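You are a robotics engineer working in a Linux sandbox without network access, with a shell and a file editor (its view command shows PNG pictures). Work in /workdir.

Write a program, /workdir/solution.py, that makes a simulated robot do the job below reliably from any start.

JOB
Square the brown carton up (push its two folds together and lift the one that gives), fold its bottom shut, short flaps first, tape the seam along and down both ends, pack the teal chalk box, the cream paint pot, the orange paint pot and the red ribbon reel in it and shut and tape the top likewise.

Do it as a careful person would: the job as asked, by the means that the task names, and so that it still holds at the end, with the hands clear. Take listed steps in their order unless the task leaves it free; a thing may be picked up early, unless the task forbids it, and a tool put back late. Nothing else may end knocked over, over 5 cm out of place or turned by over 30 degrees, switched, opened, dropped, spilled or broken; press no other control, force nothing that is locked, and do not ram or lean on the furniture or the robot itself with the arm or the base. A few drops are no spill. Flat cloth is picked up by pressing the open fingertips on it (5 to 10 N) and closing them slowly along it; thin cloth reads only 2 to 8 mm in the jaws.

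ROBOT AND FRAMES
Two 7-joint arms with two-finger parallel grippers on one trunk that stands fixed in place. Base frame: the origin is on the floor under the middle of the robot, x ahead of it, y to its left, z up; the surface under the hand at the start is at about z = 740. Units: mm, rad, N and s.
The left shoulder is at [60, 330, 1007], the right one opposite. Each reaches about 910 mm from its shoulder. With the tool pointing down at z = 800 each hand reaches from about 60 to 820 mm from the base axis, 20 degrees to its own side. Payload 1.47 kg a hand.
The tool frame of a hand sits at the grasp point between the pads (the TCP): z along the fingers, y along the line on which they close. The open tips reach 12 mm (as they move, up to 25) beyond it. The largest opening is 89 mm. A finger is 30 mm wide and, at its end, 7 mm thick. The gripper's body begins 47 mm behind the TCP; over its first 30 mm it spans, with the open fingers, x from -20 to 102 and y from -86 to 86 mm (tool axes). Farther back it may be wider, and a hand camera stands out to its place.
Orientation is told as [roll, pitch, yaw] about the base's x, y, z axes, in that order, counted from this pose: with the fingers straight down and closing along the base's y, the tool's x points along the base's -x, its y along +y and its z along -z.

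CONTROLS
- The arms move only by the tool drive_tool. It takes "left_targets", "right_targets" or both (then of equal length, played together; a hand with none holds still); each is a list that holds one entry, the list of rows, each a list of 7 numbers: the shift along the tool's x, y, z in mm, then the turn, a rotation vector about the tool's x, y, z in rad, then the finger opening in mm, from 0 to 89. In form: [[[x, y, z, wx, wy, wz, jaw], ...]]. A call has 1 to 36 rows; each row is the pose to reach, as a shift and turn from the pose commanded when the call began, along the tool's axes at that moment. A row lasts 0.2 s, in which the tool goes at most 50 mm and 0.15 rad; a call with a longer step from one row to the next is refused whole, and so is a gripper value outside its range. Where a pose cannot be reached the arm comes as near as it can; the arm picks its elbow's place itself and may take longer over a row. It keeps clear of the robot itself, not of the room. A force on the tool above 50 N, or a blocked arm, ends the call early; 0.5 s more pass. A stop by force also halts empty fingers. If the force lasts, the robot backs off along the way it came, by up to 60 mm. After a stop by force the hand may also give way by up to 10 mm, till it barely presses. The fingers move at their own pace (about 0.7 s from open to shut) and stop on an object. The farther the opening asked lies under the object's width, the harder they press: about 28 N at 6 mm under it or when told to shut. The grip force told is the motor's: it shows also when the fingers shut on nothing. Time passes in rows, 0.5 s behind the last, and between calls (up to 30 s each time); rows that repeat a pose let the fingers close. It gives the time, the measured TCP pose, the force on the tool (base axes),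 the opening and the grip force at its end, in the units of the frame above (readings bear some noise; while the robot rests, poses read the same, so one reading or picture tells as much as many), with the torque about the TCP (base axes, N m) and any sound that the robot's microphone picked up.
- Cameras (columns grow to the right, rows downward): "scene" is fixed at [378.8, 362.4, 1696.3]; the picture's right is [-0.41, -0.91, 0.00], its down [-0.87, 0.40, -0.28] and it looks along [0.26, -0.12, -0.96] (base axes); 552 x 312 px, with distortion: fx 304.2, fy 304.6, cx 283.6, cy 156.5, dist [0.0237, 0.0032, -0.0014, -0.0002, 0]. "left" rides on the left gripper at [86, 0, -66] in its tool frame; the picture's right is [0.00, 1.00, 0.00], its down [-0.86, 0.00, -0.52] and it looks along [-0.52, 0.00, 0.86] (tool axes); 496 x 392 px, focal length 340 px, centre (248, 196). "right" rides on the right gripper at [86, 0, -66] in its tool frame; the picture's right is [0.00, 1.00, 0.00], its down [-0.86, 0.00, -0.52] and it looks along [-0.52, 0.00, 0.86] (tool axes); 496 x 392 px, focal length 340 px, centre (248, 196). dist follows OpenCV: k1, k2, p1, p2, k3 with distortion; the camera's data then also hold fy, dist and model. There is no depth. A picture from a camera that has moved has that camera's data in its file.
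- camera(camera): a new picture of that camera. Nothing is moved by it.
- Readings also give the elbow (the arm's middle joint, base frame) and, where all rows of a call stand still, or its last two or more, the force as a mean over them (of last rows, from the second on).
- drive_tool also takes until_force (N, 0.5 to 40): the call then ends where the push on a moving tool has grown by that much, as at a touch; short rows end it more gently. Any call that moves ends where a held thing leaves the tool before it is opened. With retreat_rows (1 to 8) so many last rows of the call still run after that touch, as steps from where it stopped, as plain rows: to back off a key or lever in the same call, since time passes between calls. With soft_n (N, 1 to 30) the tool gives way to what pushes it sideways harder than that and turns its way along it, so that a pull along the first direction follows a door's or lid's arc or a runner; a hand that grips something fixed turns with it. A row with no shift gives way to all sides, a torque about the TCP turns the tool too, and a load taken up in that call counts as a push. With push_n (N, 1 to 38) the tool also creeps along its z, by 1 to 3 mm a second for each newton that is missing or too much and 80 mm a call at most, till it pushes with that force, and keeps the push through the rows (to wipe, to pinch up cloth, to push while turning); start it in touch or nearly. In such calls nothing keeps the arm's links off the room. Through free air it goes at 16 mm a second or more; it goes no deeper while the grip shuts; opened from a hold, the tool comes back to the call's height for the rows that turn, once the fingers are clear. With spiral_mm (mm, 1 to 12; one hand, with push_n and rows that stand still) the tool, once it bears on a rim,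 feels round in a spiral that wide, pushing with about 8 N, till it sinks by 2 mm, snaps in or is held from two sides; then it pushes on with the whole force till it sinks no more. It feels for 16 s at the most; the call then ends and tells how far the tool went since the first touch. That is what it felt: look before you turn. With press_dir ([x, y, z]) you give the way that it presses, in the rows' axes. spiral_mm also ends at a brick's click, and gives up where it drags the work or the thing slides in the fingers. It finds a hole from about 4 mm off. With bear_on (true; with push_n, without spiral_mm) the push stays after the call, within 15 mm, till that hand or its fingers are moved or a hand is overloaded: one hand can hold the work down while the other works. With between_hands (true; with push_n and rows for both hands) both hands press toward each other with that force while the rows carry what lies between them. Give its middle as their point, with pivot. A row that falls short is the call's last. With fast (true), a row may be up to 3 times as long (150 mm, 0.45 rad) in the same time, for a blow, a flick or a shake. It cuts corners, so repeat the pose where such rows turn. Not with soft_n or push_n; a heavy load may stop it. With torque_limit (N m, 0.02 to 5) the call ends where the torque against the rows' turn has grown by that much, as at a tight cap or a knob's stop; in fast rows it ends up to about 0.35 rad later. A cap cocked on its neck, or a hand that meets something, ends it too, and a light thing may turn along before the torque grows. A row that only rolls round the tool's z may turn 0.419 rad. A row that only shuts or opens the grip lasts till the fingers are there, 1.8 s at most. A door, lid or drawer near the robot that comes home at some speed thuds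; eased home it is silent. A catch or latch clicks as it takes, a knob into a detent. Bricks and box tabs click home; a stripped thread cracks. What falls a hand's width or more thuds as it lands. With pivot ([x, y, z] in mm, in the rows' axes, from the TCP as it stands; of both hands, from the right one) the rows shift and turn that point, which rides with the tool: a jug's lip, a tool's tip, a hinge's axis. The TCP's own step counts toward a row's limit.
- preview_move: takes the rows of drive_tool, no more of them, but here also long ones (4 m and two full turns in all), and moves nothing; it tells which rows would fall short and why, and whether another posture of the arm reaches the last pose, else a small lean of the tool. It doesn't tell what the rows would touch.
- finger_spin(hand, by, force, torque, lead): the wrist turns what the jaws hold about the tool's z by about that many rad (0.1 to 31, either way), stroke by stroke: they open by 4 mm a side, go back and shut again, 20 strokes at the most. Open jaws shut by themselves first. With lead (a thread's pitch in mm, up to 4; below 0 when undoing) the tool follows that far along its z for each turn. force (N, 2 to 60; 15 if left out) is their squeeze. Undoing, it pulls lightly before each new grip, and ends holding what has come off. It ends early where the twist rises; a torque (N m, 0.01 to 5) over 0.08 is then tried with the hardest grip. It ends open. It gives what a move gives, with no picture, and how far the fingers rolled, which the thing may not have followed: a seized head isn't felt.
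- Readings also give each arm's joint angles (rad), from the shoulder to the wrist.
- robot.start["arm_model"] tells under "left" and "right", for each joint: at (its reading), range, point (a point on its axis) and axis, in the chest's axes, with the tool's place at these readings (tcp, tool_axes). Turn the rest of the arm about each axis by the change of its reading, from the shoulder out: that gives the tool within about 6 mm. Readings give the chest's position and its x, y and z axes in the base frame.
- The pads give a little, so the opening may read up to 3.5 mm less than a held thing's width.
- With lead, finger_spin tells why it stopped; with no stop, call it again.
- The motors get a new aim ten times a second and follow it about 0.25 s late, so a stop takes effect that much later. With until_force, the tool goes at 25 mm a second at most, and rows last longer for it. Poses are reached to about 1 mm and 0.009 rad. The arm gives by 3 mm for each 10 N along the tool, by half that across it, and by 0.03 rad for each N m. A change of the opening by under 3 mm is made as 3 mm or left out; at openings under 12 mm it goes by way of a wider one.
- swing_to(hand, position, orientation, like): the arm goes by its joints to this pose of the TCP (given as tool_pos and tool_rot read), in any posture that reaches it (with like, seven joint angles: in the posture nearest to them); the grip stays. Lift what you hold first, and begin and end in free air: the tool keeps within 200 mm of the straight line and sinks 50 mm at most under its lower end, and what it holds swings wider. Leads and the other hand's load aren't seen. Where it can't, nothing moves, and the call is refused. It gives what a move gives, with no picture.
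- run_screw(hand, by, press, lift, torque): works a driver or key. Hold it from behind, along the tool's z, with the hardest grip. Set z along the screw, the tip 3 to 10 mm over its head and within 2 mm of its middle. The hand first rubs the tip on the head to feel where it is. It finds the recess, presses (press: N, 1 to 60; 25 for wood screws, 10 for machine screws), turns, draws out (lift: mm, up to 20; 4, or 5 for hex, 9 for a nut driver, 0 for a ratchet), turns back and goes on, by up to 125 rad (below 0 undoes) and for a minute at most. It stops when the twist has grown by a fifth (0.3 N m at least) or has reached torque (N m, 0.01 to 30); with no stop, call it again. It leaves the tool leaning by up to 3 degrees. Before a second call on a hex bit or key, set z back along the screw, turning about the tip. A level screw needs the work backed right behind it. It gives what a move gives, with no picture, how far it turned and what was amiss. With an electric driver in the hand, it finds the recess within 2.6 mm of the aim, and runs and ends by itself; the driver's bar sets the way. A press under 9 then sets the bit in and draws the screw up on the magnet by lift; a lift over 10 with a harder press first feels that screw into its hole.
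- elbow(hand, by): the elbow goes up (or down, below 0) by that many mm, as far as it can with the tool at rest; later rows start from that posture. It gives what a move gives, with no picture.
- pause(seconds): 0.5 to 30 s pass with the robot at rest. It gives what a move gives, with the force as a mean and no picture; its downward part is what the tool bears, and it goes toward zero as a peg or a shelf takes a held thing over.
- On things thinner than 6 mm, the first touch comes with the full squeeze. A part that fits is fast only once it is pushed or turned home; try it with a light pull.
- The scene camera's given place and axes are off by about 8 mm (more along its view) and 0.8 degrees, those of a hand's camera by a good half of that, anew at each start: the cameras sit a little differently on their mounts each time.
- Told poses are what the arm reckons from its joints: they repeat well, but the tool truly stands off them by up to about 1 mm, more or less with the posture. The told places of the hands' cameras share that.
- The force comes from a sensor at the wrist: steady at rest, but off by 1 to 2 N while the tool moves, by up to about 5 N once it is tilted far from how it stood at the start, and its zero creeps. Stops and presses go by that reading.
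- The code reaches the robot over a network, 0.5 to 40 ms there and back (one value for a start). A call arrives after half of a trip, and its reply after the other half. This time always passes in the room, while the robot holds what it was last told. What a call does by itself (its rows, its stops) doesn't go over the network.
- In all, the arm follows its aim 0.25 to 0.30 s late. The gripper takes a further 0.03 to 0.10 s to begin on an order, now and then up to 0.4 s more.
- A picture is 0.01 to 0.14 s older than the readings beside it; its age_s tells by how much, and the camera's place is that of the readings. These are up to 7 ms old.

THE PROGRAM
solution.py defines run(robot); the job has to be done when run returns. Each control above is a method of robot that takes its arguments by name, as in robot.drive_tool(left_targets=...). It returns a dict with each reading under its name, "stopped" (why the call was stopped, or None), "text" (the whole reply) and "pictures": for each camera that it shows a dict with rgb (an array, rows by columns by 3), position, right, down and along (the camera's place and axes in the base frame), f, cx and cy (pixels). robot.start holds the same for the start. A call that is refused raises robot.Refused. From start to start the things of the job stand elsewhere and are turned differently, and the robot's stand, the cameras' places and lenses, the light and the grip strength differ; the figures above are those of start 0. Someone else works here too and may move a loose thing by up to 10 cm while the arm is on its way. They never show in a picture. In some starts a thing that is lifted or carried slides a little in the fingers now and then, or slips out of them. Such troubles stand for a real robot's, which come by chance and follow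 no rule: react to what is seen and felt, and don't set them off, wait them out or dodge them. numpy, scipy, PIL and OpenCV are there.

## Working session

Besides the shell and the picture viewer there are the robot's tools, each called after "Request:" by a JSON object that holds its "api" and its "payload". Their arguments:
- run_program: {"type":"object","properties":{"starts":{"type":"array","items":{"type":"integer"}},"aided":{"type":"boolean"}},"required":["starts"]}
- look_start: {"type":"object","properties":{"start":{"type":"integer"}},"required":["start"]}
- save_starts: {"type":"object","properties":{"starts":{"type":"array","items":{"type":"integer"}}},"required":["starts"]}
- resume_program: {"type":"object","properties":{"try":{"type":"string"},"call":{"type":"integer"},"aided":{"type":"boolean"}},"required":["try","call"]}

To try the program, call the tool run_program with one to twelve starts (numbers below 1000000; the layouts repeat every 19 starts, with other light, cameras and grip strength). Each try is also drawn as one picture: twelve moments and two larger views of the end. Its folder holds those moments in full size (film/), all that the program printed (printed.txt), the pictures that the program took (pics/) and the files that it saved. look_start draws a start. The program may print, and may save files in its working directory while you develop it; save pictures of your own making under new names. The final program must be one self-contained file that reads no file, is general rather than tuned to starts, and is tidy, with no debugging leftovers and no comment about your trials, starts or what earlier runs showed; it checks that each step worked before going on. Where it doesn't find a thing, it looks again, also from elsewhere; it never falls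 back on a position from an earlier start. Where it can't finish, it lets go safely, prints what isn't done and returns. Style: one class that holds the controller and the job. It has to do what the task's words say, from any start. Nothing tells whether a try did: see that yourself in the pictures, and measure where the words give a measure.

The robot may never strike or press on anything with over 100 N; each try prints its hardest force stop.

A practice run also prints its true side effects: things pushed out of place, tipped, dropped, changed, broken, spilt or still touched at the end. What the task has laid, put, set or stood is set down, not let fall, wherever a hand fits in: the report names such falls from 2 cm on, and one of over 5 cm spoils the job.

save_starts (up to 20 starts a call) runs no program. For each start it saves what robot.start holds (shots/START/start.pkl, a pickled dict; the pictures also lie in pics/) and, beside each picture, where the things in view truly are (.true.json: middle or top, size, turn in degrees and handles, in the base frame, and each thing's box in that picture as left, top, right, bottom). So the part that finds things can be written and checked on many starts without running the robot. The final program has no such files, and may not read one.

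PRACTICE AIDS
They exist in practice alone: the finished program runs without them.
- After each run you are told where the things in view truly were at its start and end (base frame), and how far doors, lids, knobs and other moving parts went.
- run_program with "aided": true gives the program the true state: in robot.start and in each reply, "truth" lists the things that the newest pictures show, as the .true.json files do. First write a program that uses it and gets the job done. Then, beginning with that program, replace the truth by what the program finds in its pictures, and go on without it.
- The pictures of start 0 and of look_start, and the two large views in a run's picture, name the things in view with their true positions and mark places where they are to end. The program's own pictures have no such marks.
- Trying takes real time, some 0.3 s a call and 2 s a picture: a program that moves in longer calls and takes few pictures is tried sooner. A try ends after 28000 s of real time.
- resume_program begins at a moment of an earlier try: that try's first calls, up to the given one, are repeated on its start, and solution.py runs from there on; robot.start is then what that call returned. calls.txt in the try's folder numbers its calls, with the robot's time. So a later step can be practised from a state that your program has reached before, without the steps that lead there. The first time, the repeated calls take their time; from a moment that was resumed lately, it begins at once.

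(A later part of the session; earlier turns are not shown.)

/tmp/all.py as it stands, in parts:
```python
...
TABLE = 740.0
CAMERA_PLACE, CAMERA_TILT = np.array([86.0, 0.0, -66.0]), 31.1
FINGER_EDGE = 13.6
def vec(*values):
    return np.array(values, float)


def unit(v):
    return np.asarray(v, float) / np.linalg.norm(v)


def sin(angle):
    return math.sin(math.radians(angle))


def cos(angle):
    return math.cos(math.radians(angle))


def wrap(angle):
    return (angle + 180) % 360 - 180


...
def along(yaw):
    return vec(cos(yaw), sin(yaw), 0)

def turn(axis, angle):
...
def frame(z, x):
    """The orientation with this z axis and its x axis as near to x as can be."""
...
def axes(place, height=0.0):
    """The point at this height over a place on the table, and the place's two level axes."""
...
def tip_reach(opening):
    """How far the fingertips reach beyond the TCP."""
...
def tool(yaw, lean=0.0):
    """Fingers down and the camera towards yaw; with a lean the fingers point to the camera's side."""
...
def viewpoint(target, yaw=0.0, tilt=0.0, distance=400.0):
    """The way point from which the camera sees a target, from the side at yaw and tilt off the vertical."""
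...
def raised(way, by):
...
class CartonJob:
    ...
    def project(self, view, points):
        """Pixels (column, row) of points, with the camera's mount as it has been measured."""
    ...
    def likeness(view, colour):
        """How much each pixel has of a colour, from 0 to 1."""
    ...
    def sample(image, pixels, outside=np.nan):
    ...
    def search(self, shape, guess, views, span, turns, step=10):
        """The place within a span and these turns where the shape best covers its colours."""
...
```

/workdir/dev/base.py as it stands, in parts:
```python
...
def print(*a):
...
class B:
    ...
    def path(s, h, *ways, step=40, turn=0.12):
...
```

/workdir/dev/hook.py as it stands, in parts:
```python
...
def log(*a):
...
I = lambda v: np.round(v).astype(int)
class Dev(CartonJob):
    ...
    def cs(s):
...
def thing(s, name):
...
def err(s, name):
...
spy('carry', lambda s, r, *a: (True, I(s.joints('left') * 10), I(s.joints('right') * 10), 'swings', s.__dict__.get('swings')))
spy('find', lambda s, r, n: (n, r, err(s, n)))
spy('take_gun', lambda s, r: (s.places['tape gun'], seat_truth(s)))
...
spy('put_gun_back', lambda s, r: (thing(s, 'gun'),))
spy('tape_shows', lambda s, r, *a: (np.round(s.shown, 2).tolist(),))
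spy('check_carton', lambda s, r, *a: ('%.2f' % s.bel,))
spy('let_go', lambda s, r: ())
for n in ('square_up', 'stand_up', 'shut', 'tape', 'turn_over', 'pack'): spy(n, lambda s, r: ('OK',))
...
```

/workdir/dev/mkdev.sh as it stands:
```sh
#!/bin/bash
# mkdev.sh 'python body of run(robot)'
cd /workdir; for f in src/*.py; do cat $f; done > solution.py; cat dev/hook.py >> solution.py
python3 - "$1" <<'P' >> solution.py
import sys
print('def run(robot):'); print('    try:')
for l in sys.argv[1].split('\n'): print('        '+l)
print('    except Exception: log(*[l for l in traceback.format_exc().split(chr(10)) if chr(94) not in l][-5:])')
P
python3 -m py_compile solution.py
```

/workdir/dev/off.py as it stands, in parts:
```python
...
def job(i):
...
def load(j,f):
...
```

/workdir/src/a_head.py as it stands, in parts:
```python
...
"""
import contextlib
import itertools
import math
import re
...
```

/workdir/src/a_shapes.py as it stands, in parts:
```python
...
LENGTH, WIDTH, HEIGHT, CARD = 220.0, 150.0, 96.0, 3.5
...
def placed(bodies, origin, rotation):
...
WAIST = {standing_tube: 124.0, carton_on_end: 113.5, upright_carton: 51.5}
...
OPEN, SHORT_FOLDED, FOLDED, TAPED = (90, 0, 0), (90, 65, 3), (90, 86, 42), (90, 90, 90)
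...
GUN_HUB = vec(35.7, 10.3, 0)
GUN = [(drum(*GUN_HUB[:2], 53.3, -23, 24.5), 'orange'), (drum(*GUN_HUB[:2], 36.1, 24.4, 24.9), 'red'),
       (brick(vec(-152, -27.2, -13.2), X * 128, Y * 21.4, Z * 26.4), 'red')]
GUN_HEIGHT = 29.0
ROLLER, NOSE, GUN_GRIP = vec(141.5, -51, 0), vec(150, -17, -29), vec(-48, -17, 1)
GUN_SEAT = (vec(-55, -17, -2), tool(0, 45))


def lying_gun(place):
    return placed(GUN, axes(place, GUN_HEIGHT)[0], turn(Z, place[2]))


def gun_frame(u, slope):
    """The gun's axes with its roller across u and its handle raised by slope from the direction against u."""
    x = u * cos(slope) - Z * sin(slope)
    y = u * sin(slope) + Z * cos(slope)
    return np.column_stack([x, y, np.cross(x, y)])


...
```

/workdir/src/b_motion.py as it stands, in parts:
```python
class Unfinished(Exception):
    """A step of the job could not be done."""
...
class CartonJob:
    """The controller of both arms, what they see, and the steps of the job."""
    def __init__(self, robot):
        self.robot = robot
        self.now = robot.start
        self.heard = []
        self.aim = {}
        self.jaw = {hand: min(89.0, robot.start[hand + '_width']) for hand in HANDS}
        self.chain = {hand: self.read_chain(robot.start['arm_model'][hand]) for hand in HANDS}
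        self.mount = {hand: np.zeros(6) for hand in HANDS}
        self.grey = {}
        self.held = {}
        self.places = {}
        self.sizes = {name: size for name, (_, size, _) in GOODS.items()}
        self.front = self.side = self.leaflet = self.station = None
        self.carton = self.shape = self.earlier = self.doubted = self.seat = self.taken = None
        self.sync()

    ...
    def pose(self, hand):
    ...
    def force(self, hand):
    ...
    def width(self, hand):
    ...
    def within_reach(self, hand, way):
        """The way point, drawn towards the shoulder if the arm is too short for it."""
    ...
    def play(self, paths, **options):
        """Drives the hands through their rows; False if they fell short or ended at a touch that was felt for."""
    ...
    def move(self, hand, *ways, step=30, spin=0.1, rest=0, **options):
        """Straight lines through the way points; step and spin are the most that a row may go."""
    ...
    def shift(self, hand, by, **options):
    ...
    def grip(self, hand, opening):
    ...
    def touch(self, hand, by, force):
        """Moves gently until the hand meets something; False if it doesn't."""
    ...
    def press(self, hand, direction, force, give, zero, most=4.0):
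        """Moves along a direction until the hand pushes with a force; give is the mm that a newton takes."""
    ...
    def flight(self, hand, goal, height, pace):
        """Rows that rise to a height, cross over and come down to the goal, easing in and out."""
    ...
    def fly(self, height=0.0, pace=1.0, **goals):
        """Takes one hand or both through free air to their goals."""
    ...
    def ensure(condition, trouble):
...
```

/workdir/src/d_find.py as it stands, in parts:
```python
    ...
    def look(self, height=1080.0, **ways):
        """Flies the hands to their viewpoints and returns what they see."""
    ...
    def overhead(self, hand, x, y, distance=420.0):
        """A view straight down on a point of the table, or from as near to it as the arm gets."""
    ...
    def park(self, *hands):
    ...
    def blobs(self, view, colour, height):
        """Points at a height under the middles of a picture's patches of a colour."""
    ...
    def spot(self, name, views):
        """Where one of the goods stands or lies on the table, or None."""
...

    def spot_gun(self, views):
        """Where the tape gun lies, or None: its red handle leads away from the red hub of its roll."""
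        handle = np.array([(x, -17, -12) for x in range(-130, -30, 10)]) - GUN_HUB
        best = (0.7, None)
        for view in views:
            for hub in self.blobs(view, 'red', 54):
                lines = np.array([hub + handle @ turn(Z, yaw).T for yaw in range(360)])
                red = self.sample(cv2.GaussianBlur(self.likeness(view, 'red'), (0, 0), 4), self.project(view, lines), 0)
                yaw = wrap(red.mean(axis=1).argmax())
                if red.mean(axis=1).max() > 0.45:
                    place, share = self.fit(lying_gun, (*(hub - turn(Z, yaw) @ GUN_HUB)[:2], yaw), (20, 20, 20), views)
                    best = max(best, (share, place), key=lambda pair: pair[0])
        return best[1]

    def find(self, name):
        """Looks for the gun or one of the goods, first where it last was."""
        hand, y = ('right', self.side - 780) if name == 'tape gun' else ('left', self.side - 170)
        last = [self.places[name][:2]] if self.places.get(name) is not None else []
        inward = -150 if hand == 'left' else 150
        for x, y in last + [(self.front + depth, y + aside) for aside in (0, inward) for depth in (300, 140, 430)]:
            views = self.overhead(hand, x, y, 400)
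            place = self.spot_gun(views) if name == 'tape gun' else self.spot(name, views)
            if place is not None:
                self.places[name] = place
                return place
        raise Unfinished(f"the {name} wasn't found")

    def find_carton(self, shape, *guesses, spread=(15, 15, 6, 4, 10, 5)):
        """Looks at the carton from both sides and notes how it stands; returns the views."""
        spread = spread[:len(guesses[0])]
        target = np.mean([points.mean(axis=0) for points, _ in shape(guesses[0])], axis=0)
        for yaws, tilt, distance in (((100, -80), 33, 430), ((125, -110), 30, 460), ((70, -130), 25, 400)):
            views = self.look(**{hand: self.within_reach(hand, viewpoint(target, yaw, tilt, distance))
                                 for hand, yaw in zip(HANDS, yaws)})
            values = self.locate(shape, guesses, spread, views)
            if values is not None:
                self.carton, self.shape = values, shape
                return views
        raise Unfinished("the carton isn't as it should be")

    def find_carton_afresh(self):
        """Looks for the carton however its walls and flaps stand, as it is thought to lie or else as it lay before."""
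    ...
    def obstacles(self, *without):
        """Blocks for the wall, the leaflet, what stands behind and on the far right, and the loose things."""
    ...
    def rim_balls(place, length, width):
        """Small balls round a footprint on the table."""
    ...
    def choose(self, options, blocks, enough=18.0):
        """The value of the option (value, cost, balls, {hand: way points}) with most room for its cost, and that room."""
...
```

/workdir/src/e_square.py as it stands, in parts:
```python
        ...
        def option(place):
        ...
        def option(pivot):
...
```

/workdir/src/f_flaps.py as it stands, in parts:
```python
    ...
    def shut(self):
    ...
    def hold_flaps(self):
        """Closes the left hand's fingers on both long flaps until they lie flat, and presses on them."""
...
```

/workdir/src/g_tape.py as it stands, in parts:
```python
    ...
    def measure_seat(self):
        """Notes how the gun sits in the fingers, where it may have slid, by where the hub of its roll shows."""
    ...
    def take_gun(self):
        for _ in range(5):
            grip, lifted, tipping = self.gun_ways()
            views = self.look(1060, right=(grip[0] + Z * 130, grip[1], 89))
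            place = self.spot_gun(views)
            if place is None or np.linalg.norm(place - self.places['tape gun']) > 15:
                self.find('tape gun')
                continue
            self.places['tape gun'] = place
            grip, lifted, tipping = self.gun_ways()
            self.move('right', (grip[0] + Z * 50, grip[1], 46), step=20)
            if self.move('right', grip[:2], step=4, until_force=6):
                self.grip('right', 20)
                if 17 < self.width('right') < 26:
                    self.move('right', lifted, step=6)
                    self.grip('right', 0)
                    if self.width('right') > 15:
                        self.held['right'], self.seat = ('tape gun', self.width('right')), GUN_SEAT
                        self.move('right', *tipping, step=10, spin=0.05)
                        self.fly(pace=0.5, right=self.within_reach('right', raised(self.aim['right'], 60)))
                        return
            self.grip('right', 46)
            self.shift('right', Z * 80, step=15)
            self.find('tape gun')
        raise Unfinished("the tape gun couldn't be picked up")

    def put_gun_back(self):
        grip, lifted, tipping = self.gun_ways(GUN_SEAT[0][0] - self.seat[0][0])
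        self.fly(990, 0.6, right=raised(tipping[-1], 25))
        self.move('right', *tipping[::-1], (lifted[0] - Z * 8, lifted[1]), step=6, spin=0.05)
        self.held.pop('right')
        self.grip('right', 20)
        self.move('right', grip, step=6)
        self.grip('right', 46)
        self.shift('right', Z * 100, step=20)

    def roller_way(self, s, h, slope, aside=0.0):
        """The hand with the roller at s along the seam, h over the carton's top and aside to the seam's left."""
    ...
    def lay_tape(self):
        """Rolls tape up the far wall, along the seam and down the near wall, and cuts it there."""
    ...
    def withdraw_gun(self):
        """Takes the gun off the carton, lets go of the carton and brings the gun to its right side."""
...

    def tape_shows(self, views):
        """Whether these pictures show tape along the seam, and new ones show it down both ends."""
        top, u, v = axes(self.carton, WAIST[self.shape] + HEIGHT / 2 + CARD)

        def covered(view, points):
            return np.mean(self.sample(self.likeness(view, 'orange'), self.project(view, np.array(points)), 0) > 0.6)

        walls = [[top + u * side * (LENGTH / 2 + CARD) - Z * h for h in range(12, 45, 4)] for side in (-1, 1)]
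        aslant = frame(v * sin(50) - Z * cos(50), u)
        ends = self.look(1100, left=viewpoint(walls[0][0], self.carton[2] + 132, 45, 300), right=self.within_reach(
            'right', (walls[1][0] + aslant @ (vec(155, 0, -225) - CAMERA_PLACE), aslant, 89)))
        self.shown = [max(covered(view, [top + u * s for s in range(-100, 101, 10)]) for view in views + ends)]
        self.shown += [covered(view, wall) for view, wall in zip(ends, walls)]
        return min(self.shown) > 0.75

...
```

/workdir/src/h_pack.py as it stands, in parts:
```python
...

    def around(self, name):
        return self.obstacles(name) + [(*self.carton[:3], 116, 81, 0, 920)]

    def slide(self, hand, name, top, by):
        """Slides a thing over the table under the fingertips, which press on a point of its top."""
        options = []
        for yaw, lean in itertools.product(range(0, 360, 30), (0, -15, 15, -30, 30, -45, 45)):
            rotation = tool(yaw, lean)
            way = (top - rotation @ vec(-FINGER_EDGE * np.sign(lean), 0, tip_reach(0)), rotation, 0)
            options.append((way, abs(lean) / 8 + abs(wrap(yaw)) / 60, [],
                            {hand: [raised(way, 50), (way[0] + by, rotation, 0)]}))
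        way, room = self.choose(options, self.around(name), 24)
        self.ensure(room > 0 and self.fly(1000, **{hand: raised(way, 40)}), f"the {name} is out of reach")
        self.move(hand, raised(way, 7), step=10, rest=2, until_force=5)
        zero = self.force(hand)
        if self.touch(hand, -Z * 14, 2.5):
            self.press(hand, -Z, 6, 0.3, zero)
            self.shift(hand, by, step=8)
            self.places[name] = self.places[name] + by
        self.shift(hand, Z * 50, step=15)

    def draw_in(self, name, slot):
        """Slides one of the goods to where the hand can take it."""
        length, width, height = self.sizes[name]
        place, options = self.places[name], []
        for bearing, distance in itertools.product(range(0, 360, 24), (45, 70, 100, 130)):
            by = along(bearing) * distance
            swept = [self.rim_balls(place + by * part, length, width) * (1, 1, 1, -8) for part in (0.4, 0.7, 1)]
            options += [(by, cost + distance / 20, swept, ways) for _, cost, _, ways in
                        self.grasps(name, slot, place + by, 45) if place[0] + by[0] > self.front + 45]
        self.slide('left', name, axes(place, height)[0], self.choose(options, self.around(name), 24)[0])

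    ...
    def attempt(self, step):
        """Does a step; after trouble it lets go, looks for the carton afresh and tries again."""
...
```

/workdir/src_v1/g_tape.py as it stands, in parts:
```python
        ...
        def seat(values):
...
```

```bash
cd /workdir; python3 - <<'E'
import sys; sys.path.insert(0,'dev'); from ed import *
cut('a_shapes.py',"def lying_gun(place):","def gun_frame",'''# The ways in which the gun rests, by its roll about the handle: how far its nose is raised, and its height.
GUN_RESTS = {0: (0, GUN_HEIGHT), 180: (4, 27), 90: (7, 45), -90: (21, 50)}


def lying_gun(place, rest=0):
    pitch, height = GUN_RESTS[rest]
    return placed(GUN[::2] if rest else GUN, axes(place, height)[0], turn(Z, place[2]) @ turn(Y, -pitch) @ turn(X, rest))


''')
sub('a_shapes.py',("GUN_SEAT = (vec(-55, -17, -2), tool(0, 45))\n\n\n","GUN_SEAT = (vec(-55, -17, -2), tool(0, 45))\n"))
sub('b_motion.py',("self.seat = self.taken = None\n","self.seat = self.taken = self.gun_home = None\n        self.gun_rest = 0\n"))
cut('d_find.py',"    def spot_gun(self","    def find_carton(self",'''    def spot_gun(self, views):
        """Where the tape gun lies, or None: its red handle leads away from the red hub of its roll."""
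        best = (0.7, None, 0)
        for view in views:
            red = cv2.GaussianBlur(self.likeness(view, 'red'), (0, 0), 4)

            def bearings(point, line):
                lines = np.array([point + line @ turn(Z, yaw).T for yaw in range(360)])
                redness = self.sample(red, self.project(view, lines), 0).mean(axis=1)
                return [wrap(redness.argmax())] if redness.max() > 0.45 else []

            guesses = [(hub - turn(Z, yaw) @ GUN_HUB, yaw, 0) for hub in self.blobs(view, 'red', 54) for yaw in
                       bearings(hub, np.array([(x, -17, -12) for x in range(-130, -30, 10)]) - GUN_HUB)]
            if self.gun_home is not None:
                guesses += [(handle - lying_gun((0, 0, yaw + back), rest)[-1][0].mean(axis=0), yaw + back, rest)
                            for handle in self.blobs(view, 'red', 30)
                            for yaw in bearings(handle, np.outer(range(-55, 56, 10), X))
                            for back in (0, 180) for rest in GUN_RESTS if rest]
            for point, yaw, rest in guesses:
                place, share = self.fit(lambda place: lying_gun(place, rest), (*point[:2], yaw), (20, 20, 20), views)
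                best = max(best, (share + 0.2 * bool(rest), place, rest), key=lambda option: option[0])
        self.gun_rest = best[2]
        return best[1]

    def find(self, name):
        """Looks for the gun or one of the goods, first where it last was."""
        hand, ys = ('right', (780, 630, 480)) if name == 'tape gun' else ('left', (170, 320, 470))
        last = [self.places[name][:2]] if self.places.get(name) is not None else []
        for x, y in last + [(self.front + depth, self.side - y) for y in ys for depth in (300, 140, 430)]:
            views = self.overhead(hand, x, y, 400)
            place = self.spot_gun(views) if name == 'tape gun' else self.spot(name, views)
            if place is not None:
                self.places[name] = place
                return place
        raise Unfinished(f"the {name} wasn't found")

''')
cut('h_pack.py',"    def around(self, name):","    def draw_in",'')
s=open('src/d_find.py').read()
s+='''

    def around(self, name):
        return self.obstacles(name) + [(*self.carton[:3], 116, 81, 0, TABLE + 180)]

    def point_at(self, hand, name, point, by):
        """Brings the shut fingertips over a point from which they can go on by a stretch; returns the way to it."""
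        options = []
        for yaw, lean in itertools.product(range(0, 360, 30), (0, -15, 15, -30, 30, -45, 45)):
            rotation = tool(yaw, lean)
            way = (point - rotation @ vec(-FINGER_EDGE * np.sign(lean), 0, tip_reach(0)), rotation, 0)
            options.append((way, abs(lean) / 8 + abs(wrap(yaw)) / 60, [],
                            {hand: [raised(way, 50), (way[0] + by, rotation, 0)]}))
        way, room = self.choose(options, self.around(name), 24)
        self.ensure(room > 0 and self.fly(1000, **{hand: raised(way, 50)}), f"the {name} is out of reach")
        return way

    def slide(self, hand, name, top, by):
        """Slides a thing over the table under the fingertips, which press on a point of its top."""
        way = self.point_at(hand, name, top, by)
        if self.move(hand, raised(way, 10), step=5, rest=2, until_force=5):
            zero = self.force(hand)
            if self.touch(hand, -Z * 20, 2.5):
                self.press(hand, -Z, 9 if name == 'tape gun' else 6, 0.3, zero)
                self.shift(hand, by, step=8)
                self.places[name] = self.places[name] + by
        self.shift(hand, Z * 50, step=15)

'''
open('src/d_find.py','w').write(s)
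sub('g_tape.py',("""                        self.held['right'], self.seat = ('tape gun', self.width('right')), GUN_SEAT
""","""                        self.held['right'], self.seat, self.gun_home = ('tape gun', self.width('right')), GUN_SEAT, place
"""),
("""        self.held.pop('right')
        self.grip('right', 20)
        self.move('right', grip, step=6)
        self.grip('right', 46)
        self.shift('right', Z * 100, step=20)
""","""        del self.held['right']
        self.grip('right', 20)
        self.move('right', grip, step=6)
        self.grip('right', 46)
        self.shift('right', Z * 100, step=20)
        self.gun_home = None

    def topple_gun(self):
        \"\"\"Pushes over the gun that stands on edge, onto its plate if there is room on that side.\"\"\"
        place = self.places['tape gun']
        roll = lying_gun(place, self.gun_rest)[0][0].mean(axis=0)
        outs = [along(place[2] + self.gun_rest) * side for side in (1, -1)]
        out, _ = self.choose([(out, cost, [self.rim_balls(place + out * 80, 300, 100)], {})
                              for cost, out in zip((0, 12), outs)], self.around('tape gun'))
        way = self.point_at('right', 'tape gun', roll + Z * 40 - out * 55, out * 105)
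        if self.move('right', way, step=5, until_force=5):
            self.shift('right', out * 105, step=5, until_force=9)
            self.places['tape gun'] = place + out * 60
        self.shift('right', Z * 70, step=15)

    def lay_gun_home(self, way):
        \"\"\"Lifts the gun by its handle's end until it hangs, and lays it on its plate where it belongs.\"\"\"
        self.fly(1000, right=raised(way, 60))
        if self.move('right', way, step=4, until_force=6):
            self.grip('right', 0)
            if 17 < self.width('right') < 26:
                yaw = self.gun_home[2]
                end = axes(self.gun_home)[0] + turn(Z, yaw) @ HANDLE_END
                self.fly(TABLE + 310, 0.4, right=(end + Z * 310, tool(yaw, -20), 0))
                self.move('right', *((end + along(yaw) * ahead + Z * height, tool(yaw, 25)) for ahead, height in (
                    (200, 305), (124, 275), (39, 235), (9, 170), (0, 90), (0, GUN_HEIGHT + 1))), step=10, spin=0.05)
                self.places['tape gun'] = self.gun_home
            self.grip('right', 46)
        self.shift('right', Z * 80, step=15)

    def fetch_gun(self):
        \"\"\"Brings the gun back to its place after a fall.\"\"\"
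        for _ in range(7):
            self.find('tape gun')
            place = self.find('tape gun')
            away = self.gun_home - place
            if not self.gun_rest and np.linalg.norm(away[:2]) < 30 and abs(wrap(away[2])) < 15:
                self.gun_home = None
                return
            if self.gun_rest % 180:
                self.topple_gun()
                continue
            end = axes(place, GUN_HEIGHT)[0] + turn(Z, place[2]) @ turn(X, self.gun_rest) @ HANDLE_END
            ways = {lean: (end, tool(place[2] + self.gun_rest, lean), 40) for lean in range(-24, 49, 12)}
            way, room = self.choose([(way, abs(lean) / 10, [], {'right': [way, raised(way, 60)]})
                                     for lean, way in ways.items()], self.around('tape gun'))
            if room > 4:
                self.lay_gun_home(way)
            else:
                hub = lying_gun(place, self.gun_rest)[0][0].mean(axis=0)
                by = (vec(*self.gun_home[:2], 0) - end) * (1, 1, 0)
                self.slide('right', 'tape gun', vec(*hub[:2], TABLE + 2 * GUN_HEIGHT), unit(by) * 100)
        raise Unfinished("the tape gun couldn't be brought back")
"""))
sub('a_shapes.py',("ROLLER, NOSE, GUN_GRIP = vec(141.5, -51, 0), vec(150, -17, -29), vec(-48, -17, 1)","ROLLER, NOSE, GUN_GRIP, HANDLE_END = vec(141.5, -51, 0), vec(150, -17, -29), vec(-48, -17, 1), vec(-132, -17, 0)"))
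cut('g_tape.py',"    def tape_shows(self",None,'''    def is_taped(self):
        """Whether the pictures show tape along the seam and down both ends."""
        views = self.find_carton(self.shape, *((*self.carton[:3], *form) for form in (TAPED, FOLDED)),
                                 spread=(15, 15, 6, 2, 1, 2))
        top, u, v = axes(self.carton, WAIST[self.shape] + HEIGHT / 2 + CARD)

        def covered(view, points):
            return np.mean(self.sample(self.likeness(view, 'orange'), self.project(view, np.array(points)), 0) > 0.6)

        walls = [[top + u * side * (LENGTH / 2 + CARD) - Z * h for h in range(12, 45, 4)] for side in (-1, 1)]
        aslant = frame(v * sin(50) - Z * cos(50), u)
        ends = self.look(1100, left=viewpoint(walls[0][0], self.carton[2] + 132, 45, 300), right=self.within_reach(
            'right', (walls[1][0] + aslant @ (vec(155, 0, -225) - CAMERA_PLACE), aslant, 89)))
        self.shown = [max(covered(view, [top + u * s for s in range(-100, 101, 10)]) for view in views + ends)]
        self.shown += [covered(view, wall) for view, wall in zip(ends, walls)]
        return min(self.shown) > 0.75

    def tape(self):
        if self.gun_home is not None:
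            self.park('left')
            self.fetch_gun()
            self.find_carton_afresh()
        self.shut()
        if self.carton[5] > 70 and self.is_taped():
            return
        self.park('left')
        self.take_gun()
        self.hold_flaps()
        self.ensure(self.fly(1000, 0.6, right=self.roller_way(145, -55, 88, -130)), "the tape gun can't be brought to the carton")
        self.measure_seat()
        self.ensure(self.seat[0][0] > GUN_SEAT[0][0] - 18, "the tape gun has slid too far")
        try:
            self.lay_tape()
        finally:
            self.withdraw_gun()
        self.measure_seat()
        self.put_gun_back()
        self.ensure(self.is_taped(), "the tape doesn't run along the seam and down both ends")

''')
E
sed -i "s/spy('tape_shows'/spy('is_taped'/" dev/hook.py; sed -i "s/tape_shows/is_taped/" dev/an.py
python3 - <<'E'
s=open('/workdir/dev/hook.py').read()
s=s.replace("spy('let_go'","for n in ('topple_gun', 'lay_gun_home', 'slide', 'fetch_gun'): spy(n, lambda s, r, *a: (s.gun_rest, thing(s, 'gun'), s.cs()[:20]))\nspy('let_go'")
s=s.replace("spy('find', lambda s, r, n: (n, r, err(s, n)))","spy('find', lambda s, r, n: (n, r, err(s, n), *((s.gun_rest, thing(s, n)) if 'gun' in n else (s.sizes[n], thing(s, n)))))")
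open('/workdir/dev/hook.py','w').write(s)
E
cat > dev/t22.py <<'E'
from off import *
j=job(11)
for f in sorted(glob.glob('/workdir/runs/069_start11/v_2[78]?r.pkl')):
    v=load(j,f); j.gun_home=1; t=time.time(); sh=[]
    fit=j.fit
    def spy(*a,**k):
        r=CartonJob.fit(j,*a,**k); sh.append(round(float(r[1]),2)); return r
    j.fit=spy
    print(f[-10:],j.spot_gun([v]),j.gun_rest,sh,'%.1f'%(time.time()-t),v['T'].get('red tape gun',{}).get('centre'))
E
cd dev; python3 t22.py
```

```text
v_271r.pkl None 0 [0.08, 0.05, 0.1, 0.03, 0.04, 0.04, 0.05] 0.2 None
v_274r.pkl None 0 [] 0.0 [839.0, -119.0, 767.0]
v_276r.pkl None 0 [0.09, 0.09, 0.07, 0.07, 0.15, 0.07, 0.1] 0.2 None
v_278r.pkl None 0 [0.18, 0.39, 0.28, 0.23, 0.33, 0.1, 0.12, 0.17, 0.12, 0.12, 0.12, 0.05, 0.08] 0.3 [839.0, -119.0, 767.0]
v_280r.pkl None 0 [] 0.0 None
v_282r.pkl [930.9  38.2  70.2] 180 [0.24, 0.56, 0.33, 0.45, 0.5, 0.16, 0.21, 0.11, 0.06, 0.07, 0.07, 0.05, 0.05] 0.3 [839.0, -119.0, 767.0]
v_284r.pkl None 0 [0.24, 0.46, 0.33, 0.24, 0.44, 0.22, 0.21, 0.11, 0.06, 0.05, 0.09, 0.06, 0.05] 0.3 [839.0, -119.0, 767.0]
v_286r.pkl None 0 [] 0.0 None
v_288r.pkl [ 840.1 -119.7  250.6] 180 [0.29, 0.4, 0.2, 0.2, 0.56, 0.2, 0.18, 0.12, 0.11, 0.1, 0.16, 0.1, 0.1] 0.3 [839.0, -119.0, 767.0]
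```

```bash
cd /workdir; python3 - <<'E'
import sys; sys.path.insert(0,'dev'); from ed import *
cut('a_shapes.py',"def lying_gun(place, rest=0):","def gun_frame",'''def lying_gun(place, rest=0):
    """What shows of the gun; upside down, its plate hides most of the roll."""
    pitch, height = GUN_RESTS[rest]
    roll = GUN[0][0][GUN[0][0][:, 1] > 18] if rest == 180 else GUN[0][0]
    return placed([(roll, 'orange'), *GUN[1 + bool(rest):]], axes(place, height)[0],
                  turn(Z, place[2]) @ turn(Y, -pitch) @ turn(X, rest))


''')
cut('d_find.py',"    def spot_gun(self","    def find(self",'''    def spot_gun(self, views):
        """Where the tape gun lies, or None: its red handle leads away from the red hub of its roll."""
        view, = views
        red = cv2.GaussianBlur(self.likeness(view, 'red'), (0, 0), 4)

        def bearings(point, line):
            lines = np.array([point + line @ turn(Z, yaw).T for yaw in range(360)])
            redness = self.sample(red, self.project(view, lines), 0).mean(axis=1)
            return [wrap(redness.argmax())] if redness.max() > 0.45 else []

        guesses = [(hub - turn(Z, yaw) @ GUN_HUB, yaw, 0) for hub in self.blobs(view, 'red', 54)
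                   for yaw in bearings(hub, np.array([(x, -17, -12) for x in range(-130, -30, 10)]) - GUN_HUB)]
        if self.gun_home is not None:
            guesses += [(handle - lying_gun((0, 0, yaw + back), rest)[-1][0].mean(axis=0), yaw + back, rest)
                        for handle in self.blobs(view, 'red', 30)
                        for yaw in bearings(handle, np.outer(range(-55, 56, 10), X))
                        for back in (0, 180) for rest in GUN_RESTS if rest]
        best = (0.7, None, 0)
        for point, yaw, rest in guesses:
            shape, place = functools.partial(lying_gun, rest=rest), (*point[:2], yaw)
            if rest:
                place = self.search(shape, place, views, 30, range(-9, 10, 3), 5)
            place, share = self.fit(shape, place, (20, 20, 20), views)
            roll = shape(place)[0][0]
            inside = self.project(view, roll * 0.8 + roll.mean(axis=0) * 0.2)
            if self.sample(self.likeness(view, 'orange'), inside, 0).mean() > 0.3 * bool(rest):
                best = max(best, (share + 0.2 * bool(rest), place, rest), key=lambda option: option[0])
        self.gun_rest = best[2]
        return best[1]

''')
sub('a_head.py',("import contextlib\n","import contextlib\nimport functools\n"))
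sub('g_tape.py',("""                hub = lying_gun(place, self.gun_rest)[0][0].mean(axis=0)
                by = (vec(*self.gun_home[:2], 0) - end) * (1, 1, 0)
                self.slide('right', 'tape gun', vec(*hub[:2], TABLE + 2 * GUN_HEIGHT), unit(by) * 100)
""","""                top = axes(place, 2 * GUN_HEIGHT - 2)[0] + along(place[2]) * 25
                self.slide('right', 'tape gun', top, unit((self.gun_home - end) * (1, 1, 0)) * 100)
"""))
E
cd dev; python3 t22.py
```

```text
v_271r.pkl None 0 [0.08, 0.03, 0.35, 0.35, 0.05, 0.05, 0.1] 0.2 None
v_274r.pkl None 0 [] 0.0 [839.0, -119.0, 767.0]
v_276r.pkl None 0 [0.09, 0.01, 0.03, 0.01, 0.19, 0.06, 0.16] 0.2 None
v_278r.pkl None 0 [0.18, 0.69, 0.52, 0.48, 0.42, 0.17, 0.08, 0.2, 0.16, 0.09, 0.15, 0.03, 0.08] 0.4 [839.0, -119.0, 767.0]
v_280r.pkl None 0 [] 0.0 None
v_282r.pkl [ 839.7 -119.5  250.5] 180 [0.24, 1.0, 0.55, 0.54, 0.58, 0.2, 0.1, 0.07, 0.08, 0.07, 0.1, 0.06, 0.08] 0.4 [839.0, -119.0, 767.0]
v_284r.pkl [ 839.9 -119.   250.8] 180 [0.24, 0.78, 0.46, 0.35, 0.56, 0.23, 0.25, 0.11, 0.07, 0.12, 0.11, 0.05, 0.03] 0.4 [839.0, -119.0, 767.0]
v_286r.pkl None 0 [] 0.0 None
v_288r.pkl [ 840.  -119.6  250.5] 180 [0.29, 0.37, 0.24, 0.2, 0.7, 0.1, 0.18, 0.16, 0.05, 0.06, 0.2, 0.04, 0.08] 0.4 [839.0, -119.0, 767.0]
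```

```bash
cd /workdir; sed -i 's/share + 0.2 \* bool(rest)/share + 0.1 * bool(rest)/' src/d_find.py; cat >> dev/hook.py <<'E'
def drops(j, kinds):
    for kind, part in kinds:
        j.park('left'); j.take_gun()
        goal = j.roller_way(145, -55, 88, -130) if kind == 'out' else j.roller_way(40, 50, 80, -170)
        rows = j.flight('right', goal, 1000, 0.6); rows = rows[:max(2, int(len(rows) * part))]
        j.held.clear(); j.play({'right': rows}); p = j.pose('right')[0]; j.grip('right', 89); j.robot.pause(seconds=2); j.n += 1
        j.places['tape gun'] = vec(p[0], p[1], 0); log('DROP', kind, part, I(p))
        j.fetch_gun(); j.find_carton_afresh()
def prefix(j):
    for step in (j.survey, j.square_up, j.stand_up, j.shut): j.attempt(step)
E
dev/mkdev.sh "j=Dev(robot); prefix(j)
drops(j, [('out', .5), ('out', 1), ('back', .5), ('out', .75), ('back', 1)])"
```

```text
(no output)
```

Request:
{"api": "run_program", "payload": {"starts": [8,12,14,17,18], "aided": true}}

```text
start 8: the program ran to its end; ended at 831 s after 349 calls; force stops 0; side effects: none; picture: runs/070_start8/film.png
truly, at the start (base frame, mm): brown carton middle [588.0, 56.0, 742.0], turned -110.0 degrees; teal chalk box middle [679.0, 376.0, 752.0], turned 40.0 degrees; brown carton inside top [548.0, 71.0, 818.0], turned -110.0 degrees; cream paint pot middle [463.0, 251.0, 767.0], turned -128.0 degrees; orange paint pot middle [546.0, 353.0, 767.0], turned -134.0 degrees; red ribbon reel middle [670.0, 224.0, 755.0], turned -6.0 degrees; brown carton back bottom flap middle [454.0, -54.0, 751.0], turned to 0.0 degrees (shut 90.0, open 0.0); brown carton back wall middle [535.0, -84.0, 751.0], turned to 178.0 degrees (shut 90.0, open 0.0); brown carton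 front bottom flap middle [507.0, 87.0, 742.0], turned to 0.0 degrees (shut 90.0, open 0.0); brown carton back top flap middle [616.0, -114.0, 751.0], turned to 0.0 degrees (shut 90.0, open 0.0); brown carton left bottom flap middle [523.0, 118.0, 748.0], turned to 0.0 degrees (shut 90.0, open 0.0); brown carton left wall middle [600.0, 89.0, 748.0], turned to 2.0 degrees (shut 90.0, open 0.0); brown carton front top flap middle [669.0, 26.0, 742.0], turned to 0.0 degrees (shut 90.0, open 0.0); brown carton left top flap middle [677.0, 60.0, 748.0], turned to 0.0 degrees (shut 90.0, open 0.0); red tape gun middle [700.0, -286.0, 769.0], turned 2.0 degrees
truly, at the end (base frame, mm): brown carton middle [487.0, -11.0, 864.0], turned -5.0 degrees; teal chalk box middle [679.0, 376.0, 752.0], turned 40.0 degrees; brown carton inside top [494.0, 65.0, 906.0], turned -5.0 degrees; cream paint pot middle [463.0, 251.0, 767.0], turned -128.0 degrees; orange paint pot middle [546.0, 353.0, 767.0], turned -134.0 degrees; red ribbon reel middle [670.0, 224.0, 755.0], turned -6.0 degrees; brown carton right bottom flap middle [568.0, 59.0, 911.0], turned to 86.3 degrees (shut 90.0, open 0.0); brown carton right wall middle [606.0, 55.0, 864.0], turned to 89.9 degrees (shut 90.0, open 0.0); brown carton back bottom flap middle [499.0, 117.0, 941.0], turned to 40.7 degrees (shut 90.0, open 0.0); brown carton left bottom flap middle [421.0, 72.0, 911.0], turned to 86.4 degrees (shut 90.0, open 0.0); brown carton front bottom flap middle [490.0, 15.0, 940.0], turned to 44.0 degrees (shut 90.0, open 0.0); carton leaflet middle [933.0, 42.0, 873.0], turned -91.0 degrees; brown carton left wall middle [383.0, 76.0, 864.0], turned to 89.9 degrees (shut 90.0, open 0.0); brown carton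 right top flap middle [605.0, 55.0, 782.0], turned to 1.4 degrees (shut 90.0, open 0.0); brown carton back wall middle [502.0, 142.0, 864.0], turned to 90.1 degrees (shut 90.0, open 0.0); red tape gun middle [674.0, -150.0, 767.0], turned -86.0 degrees
truly, parts that move: brown carton back bottom flap turns from 90 (shut) to 0 (open) degrees: 0 at the start, 0 to 81.8 on the way, 40.7 at the end; brown carton back wall turns from 90 (shut) to 0 (open) degrees: 178 at the start, 45.1 to 178 on the way, 90.1 at the end; brown carton front bottom flap turns from 90 (shut) to 0 (open) degrees: 0 at the start, -0.9 to 82.6 on the way, 44 at the end; brown carton back top flap turns from 90 (shut) to 0 (open) degrees: 0 at the start, 0 to 1.4 on the way, 0.4 at the end; brown carton left bottom flap turns from 90 (shut) to 0 (open) degrees: 0 at the start, 0 to 90.9 on the way, 86.4 at the end; brown carton left wall turns from 90 (shut) to 0 (open) degrees: 2 at the start, 2 to 134.9 on the way, 89.9 at the end; brown carton front top flap turns from 90 (shut) to 0 (open) degrees: 0 at the start, -0.5 to 1.7 on the way, 1.1 at the end; brown carton left top flap turns from 90 (shut) to 0 (open) degrees: 0 at the start, 0 to 0 on the way, 0 at the end

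start 12: the program ran to its end; ended at 549 s after 252 calls; force stops 0; side effects: none; picture: runs/070_start12/film.png
truly, at the start (base frame, mm): brown carton middle [499.0, 85.0, 742.0], turned -103.0 degrees; teal chalk box middle [439.0, 304.0, 752.0], turned -133.0 degrees; brown carton inside top [458.0, 95.0, 818.0], turned -103.0 degrees; cream paint pot middle [408.0, 406.0, 767.0], turned -46.0 degrees; orange paint pot middle [663.0, 336.0, 767.0], turned -145.0 degrees; red ribbon reel middle [345.0, 239.0, 755.0], turned -87.0 degrees; brown carton back wall middle [465.0, -61.0, 751.0], turned to 178.0 degrees (shut 90.0, open 0.0); brown carton back bottom flap middle [381.0, -41.0, 751.0], turned to 0.0 degrees (shut 90.0, open 0.0); brown carton left wall middle [507.0, 119.0, 748.0], turned to 2.0 degrees (shut 90.0, open 0.0); brown carton front bottom flap middle [415.0, 105.0, 742.0], turned to 0.0 degrees (shut 90.0, open 0.0); brown carton left bottom flap middle [427.0, 138.0, 748.0], turned to 0.0 degrees (shut 90.0, open 0.0); brown carton back top flap middle [549.0, -81.0, 751.0], turned to 0.0 degrees (shut 90.0, open 0.0); brown carton front top flap middle [583.0, 65.0, 742.0], turned to 0.0 degrees (shut 90.0, open 0.0); brown carton left top flap middle [588.0, 100.0, 748.0], turned to 0.0 degrees (shut 90.0, open 0.0); carton leaflet middle [815.0, -18.0, 873.0], turned -87.0 degrees; red tape gun middle [501.0, -317.0, 769.0], turned 23.0 degrees
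truly, at the end (base frame, mm): brown carton middle [441.0, 20.0, 864.0], turned -5.0 degrees; brown carton inside top [448.0, 96.0, 906.0], turned -5.0 degrees; orange paint pot middle [663.0, 336.0, 767.0], turned -145.0 degrees; red ribbon reel middle [345.0, 239.0, 755.0], turned -87.0 degrees; brown carton right bottom flap middle [522.0, 89.0, 911.0], turned to 86.4 degrees (shut 90.0, open 0.0); brown carton back bottom flap middle [454.0, 148.0, 941.0], turned to 41.2 degrees (shut 90.0, open 0.0); brown carton right wall middle [560.0, 86.0, 864.0], turned to 89.7 degrees (shut 90.0, open 0.0); brown carton left bottom flap middle [375.0, 103.0, 910.0], turned to 86.9 degrees (shut 90.0, open 0.0); brown carton front bottom flap middle [443.0, 47.0, 938.0], turned to 46.6 degrees (shut 90.0, open 0.0); red tape gun middle [620.0, -42.0, 804.0], turned -178.0 degrees; carton leaflet middle [828.0, -16.0, 873.0], turned -83.0 degrees; brown carton left wall middle [337.0, 107.0, 864.0], turned to 89.7 degrees (shut 90.0, open 0.0); brown carton back wall middle [456.0, 173.0, 864.0], turned to 90.3 degrees (shut 90.0, open 0.0); brown carton right top flap middle [560.0, 86.0, 782.0], turned to -0.0 degrees (shut 90.0, open 0.0); brown carton left top flap middle [337.0, 107.0, 782.0], turned to 0.0 degrees (shut 90.0, open 0.0); brown carton front top flap middle [441.0, 20.0, 778.0], turned to 1.0 degrees (shut 90.0, open 0.0)
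truly, parts that move: brown carton back wall turns from 90 (shut) to 0 (open) degrees: 178 at the start, 45 to 178 on the way, 90.3 at the end; brown carton back bottom flap turns from 90 (shut) to 0 (open) degrees: 0 at the start, 0 to 84.2 on the way, 41.2 at the end; brown carton left wall turns from 90 (shut) to 0 (open) degrees: 2 at the start, 2 to 135 on the way, 89.7 at the end; brown carton front bottom flap turns from 90 (shut) to 0 (open) degrees: 0 at the start, 0 to 84.3 on the way, 46.6 at the end; brown carton left bottom flap turns from 90 (shut) to 0 (open) degrees: 0 at the start, 0 to 89.5 on the way, 86.9 at the end; brown carton back top flap turns from 90 (shut) to 0 (open) degrees: 0 at the start, 0 to 1.7 on the way, 0.3 at the end; brown carton front top flap turns from 90 (shut) to 0 (open) degrees: 0 at the start, -0.8 to 1.9 on the way, 1 at the end; brown carton left top flap turns from 90 (shut) to 0 (open) degrees: 0 at the start, 0 to 0 on the way, 0 at the end

start 14: the program ran to its end; ended at 490 s after 213 calls; force stops 0; side effects: none; picture: runs/070_start14/film.png
truly, at the start (base frame, mm): brown carton middle [396.0, 70.0, 742.0], turned -58.0 degrees; teal chalk box middle [463.0, 308.0, 752.0], turned 37.0 degrees; brown carton inside top [361.0, 48.0, 818.0], turned -58.0 degrees; cream paint pot middle [397.0, 430.0, 767.0], turned 81.0 degrees; orange paint pot middle [563.0, 365.0, 767.0], turned 0.0 degrees; red ribbon reel middle [356.0, 345.0, 755.0], turned 35.0 degrees; brown carton left wall middle [378.0, 100.0, 748.0], turned to 2.0 degrees (shut 90.0, open 0.0); brown carton left bottom flap middle [308.0, 56.0, 748.0], turned to 0.0 degrees (shut 90.0, open 0.0); brown carton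 front bottom flap middle [323.0, 24.0, 742.0], turned to 0.0 degrees (shut 90.0, open 0.0); brown carton back wall middle [476.0, -56.0, 751.0], turned to 178.0 degrees (shut 90.0, open 0.0); brown carton left top flap middle [448.0, 144.0, 748.0], turned to 0.0 degrees (shut 90.0, open 0.0); brown carton back bottom flap middle [403.0, -102.0, 751.0], turned to 0.0 degrees (shut 90.0, open 0.0); brown carton front top flap middle [470.0, 116.0, 742.0], turned to 0.0 degrees (shut 90.0, open 0.0); brown carton back top flap middle [549.0, -10.0, 751.0], turned to 0.0 degrees (shut 90.0, open 0.0); red tape gun middle [482.0, -296.0, 769.0], turned 31.0 degrees
truly, at the end (base frame, mm): brown carton middle [476.0, 106.0, 864.0], turned 15.0 degrees; brown carton inside top [457.0, 180.0, 906.0], turned 15.0 degrees; brown carton back bottom flap middle [444.0, 231.0, 941.0], turned to 39.7 degrees (shut 90.0, open 0.0); brown carton left bottom flap middle [386.0, 162.0, 910.0], turned to 86.8 degrees (shut 90.0, open 0.0); brown carton front bottom flap middle [469.0, 133.0, 939.0], turned to 45.9 degrees (shut 90.0, open 0.0); brown carton left wall middle [349.0, 152.0, 864.0], turned to 89.6 degrees (shut 90.0, open 0.0); brown carton back wall middle [438.0, 255.0, 864.0], turned to 90.4 degrees (shut 90.0, open 0.0); brown carton right bottom flap middle [528.0, 199.0, 911.0], turned to 86.3 degrees (shut 90.0, open 0.0); carton leaflet middle [781.0, -55.0, 873.0], turned -88.0 degrees; brown carton right wall middle [565.0, 209.0, 864.0], turned to 89.6 degrees (shut 90.0, open 0.0); red tape gun middle [450.0, -21.0, 789.0], turned -154.0 degrees; brown carton front top flap middle [476.0, 106.0, 778.0], turned to 0.2 degrees (shut 90.0, open 0.0); brown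 carton left top flap middle [349.0, 152.0, 782.0], turned to 0.0 degrees (shut 90.0, open 0.0); brown carton back top flap middle [438.0, 254.0, 778.0], turned to 1.4 degrees (shut 90.0, open 0.0); brown carton right top flap middle [565.0, 209.0, 782.0], turned to -0.0 degrees (shut 90.0, open 0.0)
truly, parts that move: brown carton left wall turns from 90 (shut) to 0 (open) degrees: 2 at the start, 2 to 135 on the way, 89.6 at the end; brown carton left bottom flap turns from 90 (shut) to 0 (open) degrees: 0 at the start, 0 to 90.8 on the way, 86.8 at the end; brown carton front bottom flap turns from 90 (shut) to 0 (open) degrees: 0 at the start, 0 to 85.2 on the way, 45.9 at the end; brown carton back wall turns from 90 (shut) to 0 (open) degrees: 178 at the start, 45 to 178 on the way, 90.4 at the end; brown carton left top flap turns from 90 (shut) to 0 (open) degrees: 0 at the start, 0 to 0 on the way, 0 at the end; brown carton back bottom flap turns from 90 (shut) to 0 (open) degrees: 0 at the start, 0 to 81.4 on the way, 39.7 at the end; brown carton front top flap turns from 90 (shut) to 0 (open) degrees: 0 at the start, -1.1 to 1.8 on the way, 0.2 at the end; brown carton back top flap turns from 90 (shut) to 0 (open) degrees: 0 at the start, 0 to 1.9 on the way, 1.4 at the end

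start 17: the program ran to its end; ended at 642 s after 296 calls; force stops 0; side effects: none; picture: runs/070_start17/film.png
truly, at the start (base frame, mm): brown carton middle [622.0, 97.0, 742.0], turned -91.0 degrees; teal chalk box middle [451.0, 262.0, 752.0], turned 90.0 degrees; brown carton inside top [580.0, 98.0, 819.0], turned -91.0 degrees; cream paint pot middle [804.0, 307.0, 767.0], turned -110.0 degrees; orange paint pot middle [450.0, 367.0, 767.0], turned 104.0 degrees; red ribbon reel middle [635.0, 312.0, 755.0], turned -96.0 degrees; brown carton back bottom flap middle [532.0, -51.0, 751.0], turned to 0.0 degrees (shut 90.0, open 0.0); brown carton back wall middle [618.0, -53.0, 751.0], turned to 178.0 degrees (shut 90.0, open 0.0); brown carton front bottom flap middle [535.0, 99.0, 742.0], turned to -0.0 degrees (shut 90.0, open 0.0); brown carton left bottom flap middle [540.0, 134.0, 748.0], turned to 0.0 degrees (shut 90.0, open 0.0); brown carton back top flap middle [704.0, -55.0, 751.0], turned to 0.0 degrees (shut 90.0, open 0.0); red tape gun middle [619.0, -274.0, 769.0], turned 17.0 degrees; brown carton left wall middle [623.0, 132.0, 748.0], turned to 2.0 degrees (shut 90.0, open 0.0); brown carton front top flap middle [708.0, 95.0, 742.0], turned to -0.0 degrees (shut 90.0, open 0.0); brown carton left top flap middle [705.0, 130.0, 748.0], turned to 0.0 degrees (shut 90.0, open 0.0)
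truly, at the end (base frame, mm): brown carton middle [492.0, -31.0, 864.0], turned -13.0 degrees; teal chalk box middle [451.0, 262.0, 752.0], turned 90.0 degrees; brown carton inside top [510.0, 44.0, 906.0], turned -13.0 degrees; cream paint pot middle [804.0, 307.0, 767.0], turned -110.0 degrees; orange paint pot middle [450.0, 367.0, 767.0], turned 104.0 degrees; red ribbon reel middle [635.0, 312.0, 755.0], turned -96.0 degrees; brown carton right bottom flap middle [582.0, 27.0, 911.0], turned to 86.5 degrees (shut 90.0, open 0.0); brown carton right wall middle [619.0, 18.0, 864.0], turned to 89.4 degrees (shut 90.0, open 0.0); brown carton back bottom flap middle [523.0, 95.0, 941.0], turned to 39.8 degrees (shut 90.0, open 0.0); brown carton front bottom flap middle [499.0, -3.0, 938.0], turned to 47.4 degrees (shut 90.0, open 0.0); red tape gun middle [675.0, -94.0, 789.0], turned -162.0 degrees; brown carton left bottom flap middle [439.0, 61.0, 910.0], turned to 87.1 degrees (shut 90.0, open 0.0); carton leaflet middle [958.0, -11.0, 873.0], turned -93.0 degrees; brown carton right top flap middle [619.0, 18.0, 782.0], turned to -0.0 degrees (shut 90.0, open 0.0); brown carton left wall middle [402.0, 70.0, 864.0], turned to 89.4 degrees (shut 90.0, open 0.0); brown carton back wall middle [529.0, 119.0, 864.0], turned to 90.6 degrees (shut 90.0, open 0.0)
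truly, parts that move: brown carton back bottom flap turns from 90 (shut) to 0 (open) degrees: 0 at the start, 0 to 83.2 on the way, 39.8 at the end; brown carton back wall turns from 90 (shut) to 0 (open) degrees: 178 at the start, 45.3 to 178 on the way, 90.6 at the end; brown carton front bottom flap turns from 90 (shut) to 0 (open) degrees: -0 at the start, -1.1 to 83.1 on the way, 47.4 at the end; brown carton left bottom flap turns from 90 (shut) to 0 (open) degrees: 0 at the start, 0 to 91.7 on the way, 87.1 at the end; brown carton back top flap turns from 90 (shut) to 0 (open) degrees: 0 at the start, -0.1 to 1.8 on the way, 0.4 at the end; brown carton left wall turns from 90 (shut) to 0 (open) degrees: 2 at the start, 2 to 134.7 on the way, 89.4 at the end; brown carton front top flap turns from 90 (shut) to 0 (open) degrees: -0 at the start, -0.6 to 6.8 on the way, 1 at the end; brown carton left top flap turns from 90 (shut) to 0 (open) degrees: 0 at the start, 0 to 0 on the way, 0 at the end

start 18: the program ran to its end; ended at 415 s after 176 calls; force stops 0; side effects: none; picture: runs/070_start18/film.png
truly, at the start (base frame, mm): brown carton middle [508.0, 186.0, 742.0], turned -85.0 degrees; teal chalk box middle [629.0, 416.0, 752.0], turned -108.0 degrees; brown carton inside top [466.0, 182.0, 818.0], turned -85.0 degrees; cream paint pot middle [440.0, 359.0, 767.0], turned 104.0 degrees; orange paint pot middle [446.0, 534.0, 767.0], turned 25.0 degrees; red ribbon reel middle [528.0, 463.0, 755.0], turned -174.0 degrees; brown carton back bottom flap middle [435.0, 29.0, 751.0], turned to 0.0 degrees (shut 90.0, open 0.0); brown carton left bottom flap middle [422.0, 213.0, 748.0], turned to 0.0 degrees (shut 90.0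, open 0.0); brown carton front bottom flap middle [422.0, 178.0, 742.0], turned to 0.0 degrees (shut 90.0, open 0.0); brown carton back wall middle [521.0, 36.0, 751.0], turned to 178.0 degrees (shut 90.0, open 0.0); brown carton left wall middle [505.0, 221.0, 748.0], turned to 2.0 degrees (shut 90.0, open 0.0); brown carton back top flap middle [607.0, 44.0, 751.0], turned to 0.0 degrees (shut 90.0, open 0.0); red tape gun middle [487.0, -146.0, 769.0], turned 12.0 degrees; brown carton front top flap middle [594.0, 194.0, 742.0], turned to 0.0 degrees (shut 90.0, open 0.0); brown carton left top flap middle [587.0, 228.0, 748.0], turned to 0.0 degrees (shut 90.0, open 0.0)
truly, at the end (base frame, mm): brown carton middle [375.0, 71.0, 864.0], turned -14.0 degrees; teal chalk box middle [629.0, 416.0, 752.0], turned -108.0 degrees; cream paint pot middle [439.0, 359.0, 767.0], turned 104.0 degrees; orange paint pot middle [446.0, 534.0, 767.0], turned 25.0 degrees; red ribbon reel middle [528.0, 463.0, 755.0], turned -174.0 degrees; brown carton front bottom flap middle [381.0, 97.0, 939.0], turned to 44.9 degrees (shut 90.0, open 0.0); brown carton right bottom flap middle [464.0, 128.0, 910.0], turned to 86.6 degrees (shut 90.0, open 0.0); brown carton back bottom flap middle [405.0, 196.0, 941.0], turned to 40.2 degrees (shut 90.0, open 0.0); brown carton right wall middle [501.0, 119.0, 864.0], turned to 90.1 degrees (shut 90.0, open 0.0); brown carton left bottom flap middle [321.0, 163.0, 911.0], turned to 86.3 degrees (shut 90.0, open 0.0); brown carton back wall middle [410.0, 220.0, 864.0], turned to 89.9 degrees (shut 90.0, open 0.0); brown carton left wall middle [284.0, 172.0, 864.0], turned to 90.1 degrees (shut 90.0, open 0.0); red tape gun middle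 [520.0, 23.0, 769.0], turned -143.0 degrees; brown carton right top flap middle [500.0, 119.0, 782.0], turned to 1.5 degrees (shut 90.0, open 0.0); brown carton front top flap middle [375.0, 71.0, 778.0], turned to 1.2 degrees (shut 90.0, open 0.0); brown carton left top flap middle [284.0, 172.0, 782.0], turned to 0.0 degrees (shut 90.0, open 0.0)
truly, parts that move: brown carton back bottom flap turns from 90 (shut) to 0 (open) degrees: 0 at the start, 0 to 82.1 on the way, 40.2 at the end; brown carton left bottom flap turns from 90 (shut) to 0 (open) degrees: 0 at the start, 0 to 89.5 on the way, 86.3 at the end; brown carton front bottom flap turns from 90 (shut) to 0 (open) degrees: 0 at the start, 0 to 83.5 on the way, 44.9 at the end; brown carton back wall turns from 90 (shut) to 0 (open) degrees: 178 at the start, 45 to 178 on the way, 89.9 at the end; brown carton left wall turns from 90 (shut) to 0 (open) degrees: 2 at the start, 2 to 135 on the way, 90.1 at the end; brown carton back top flap turns from 90 (shut) to 0 (open) degrees: 0 at the start, -0.1 to 1.7 on the way, 0.5 at the end; brown carton front top flap turns from 90 (shut) to 0 (open) degrees: 0 at the start, -0.7 to 2.5 on the way, 1.2 at the end; brown carton left top flap turns from 90 (shut) to 0 (open) degrees: 0 at the start, 0 to 0 on the way, 0 at the end
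```

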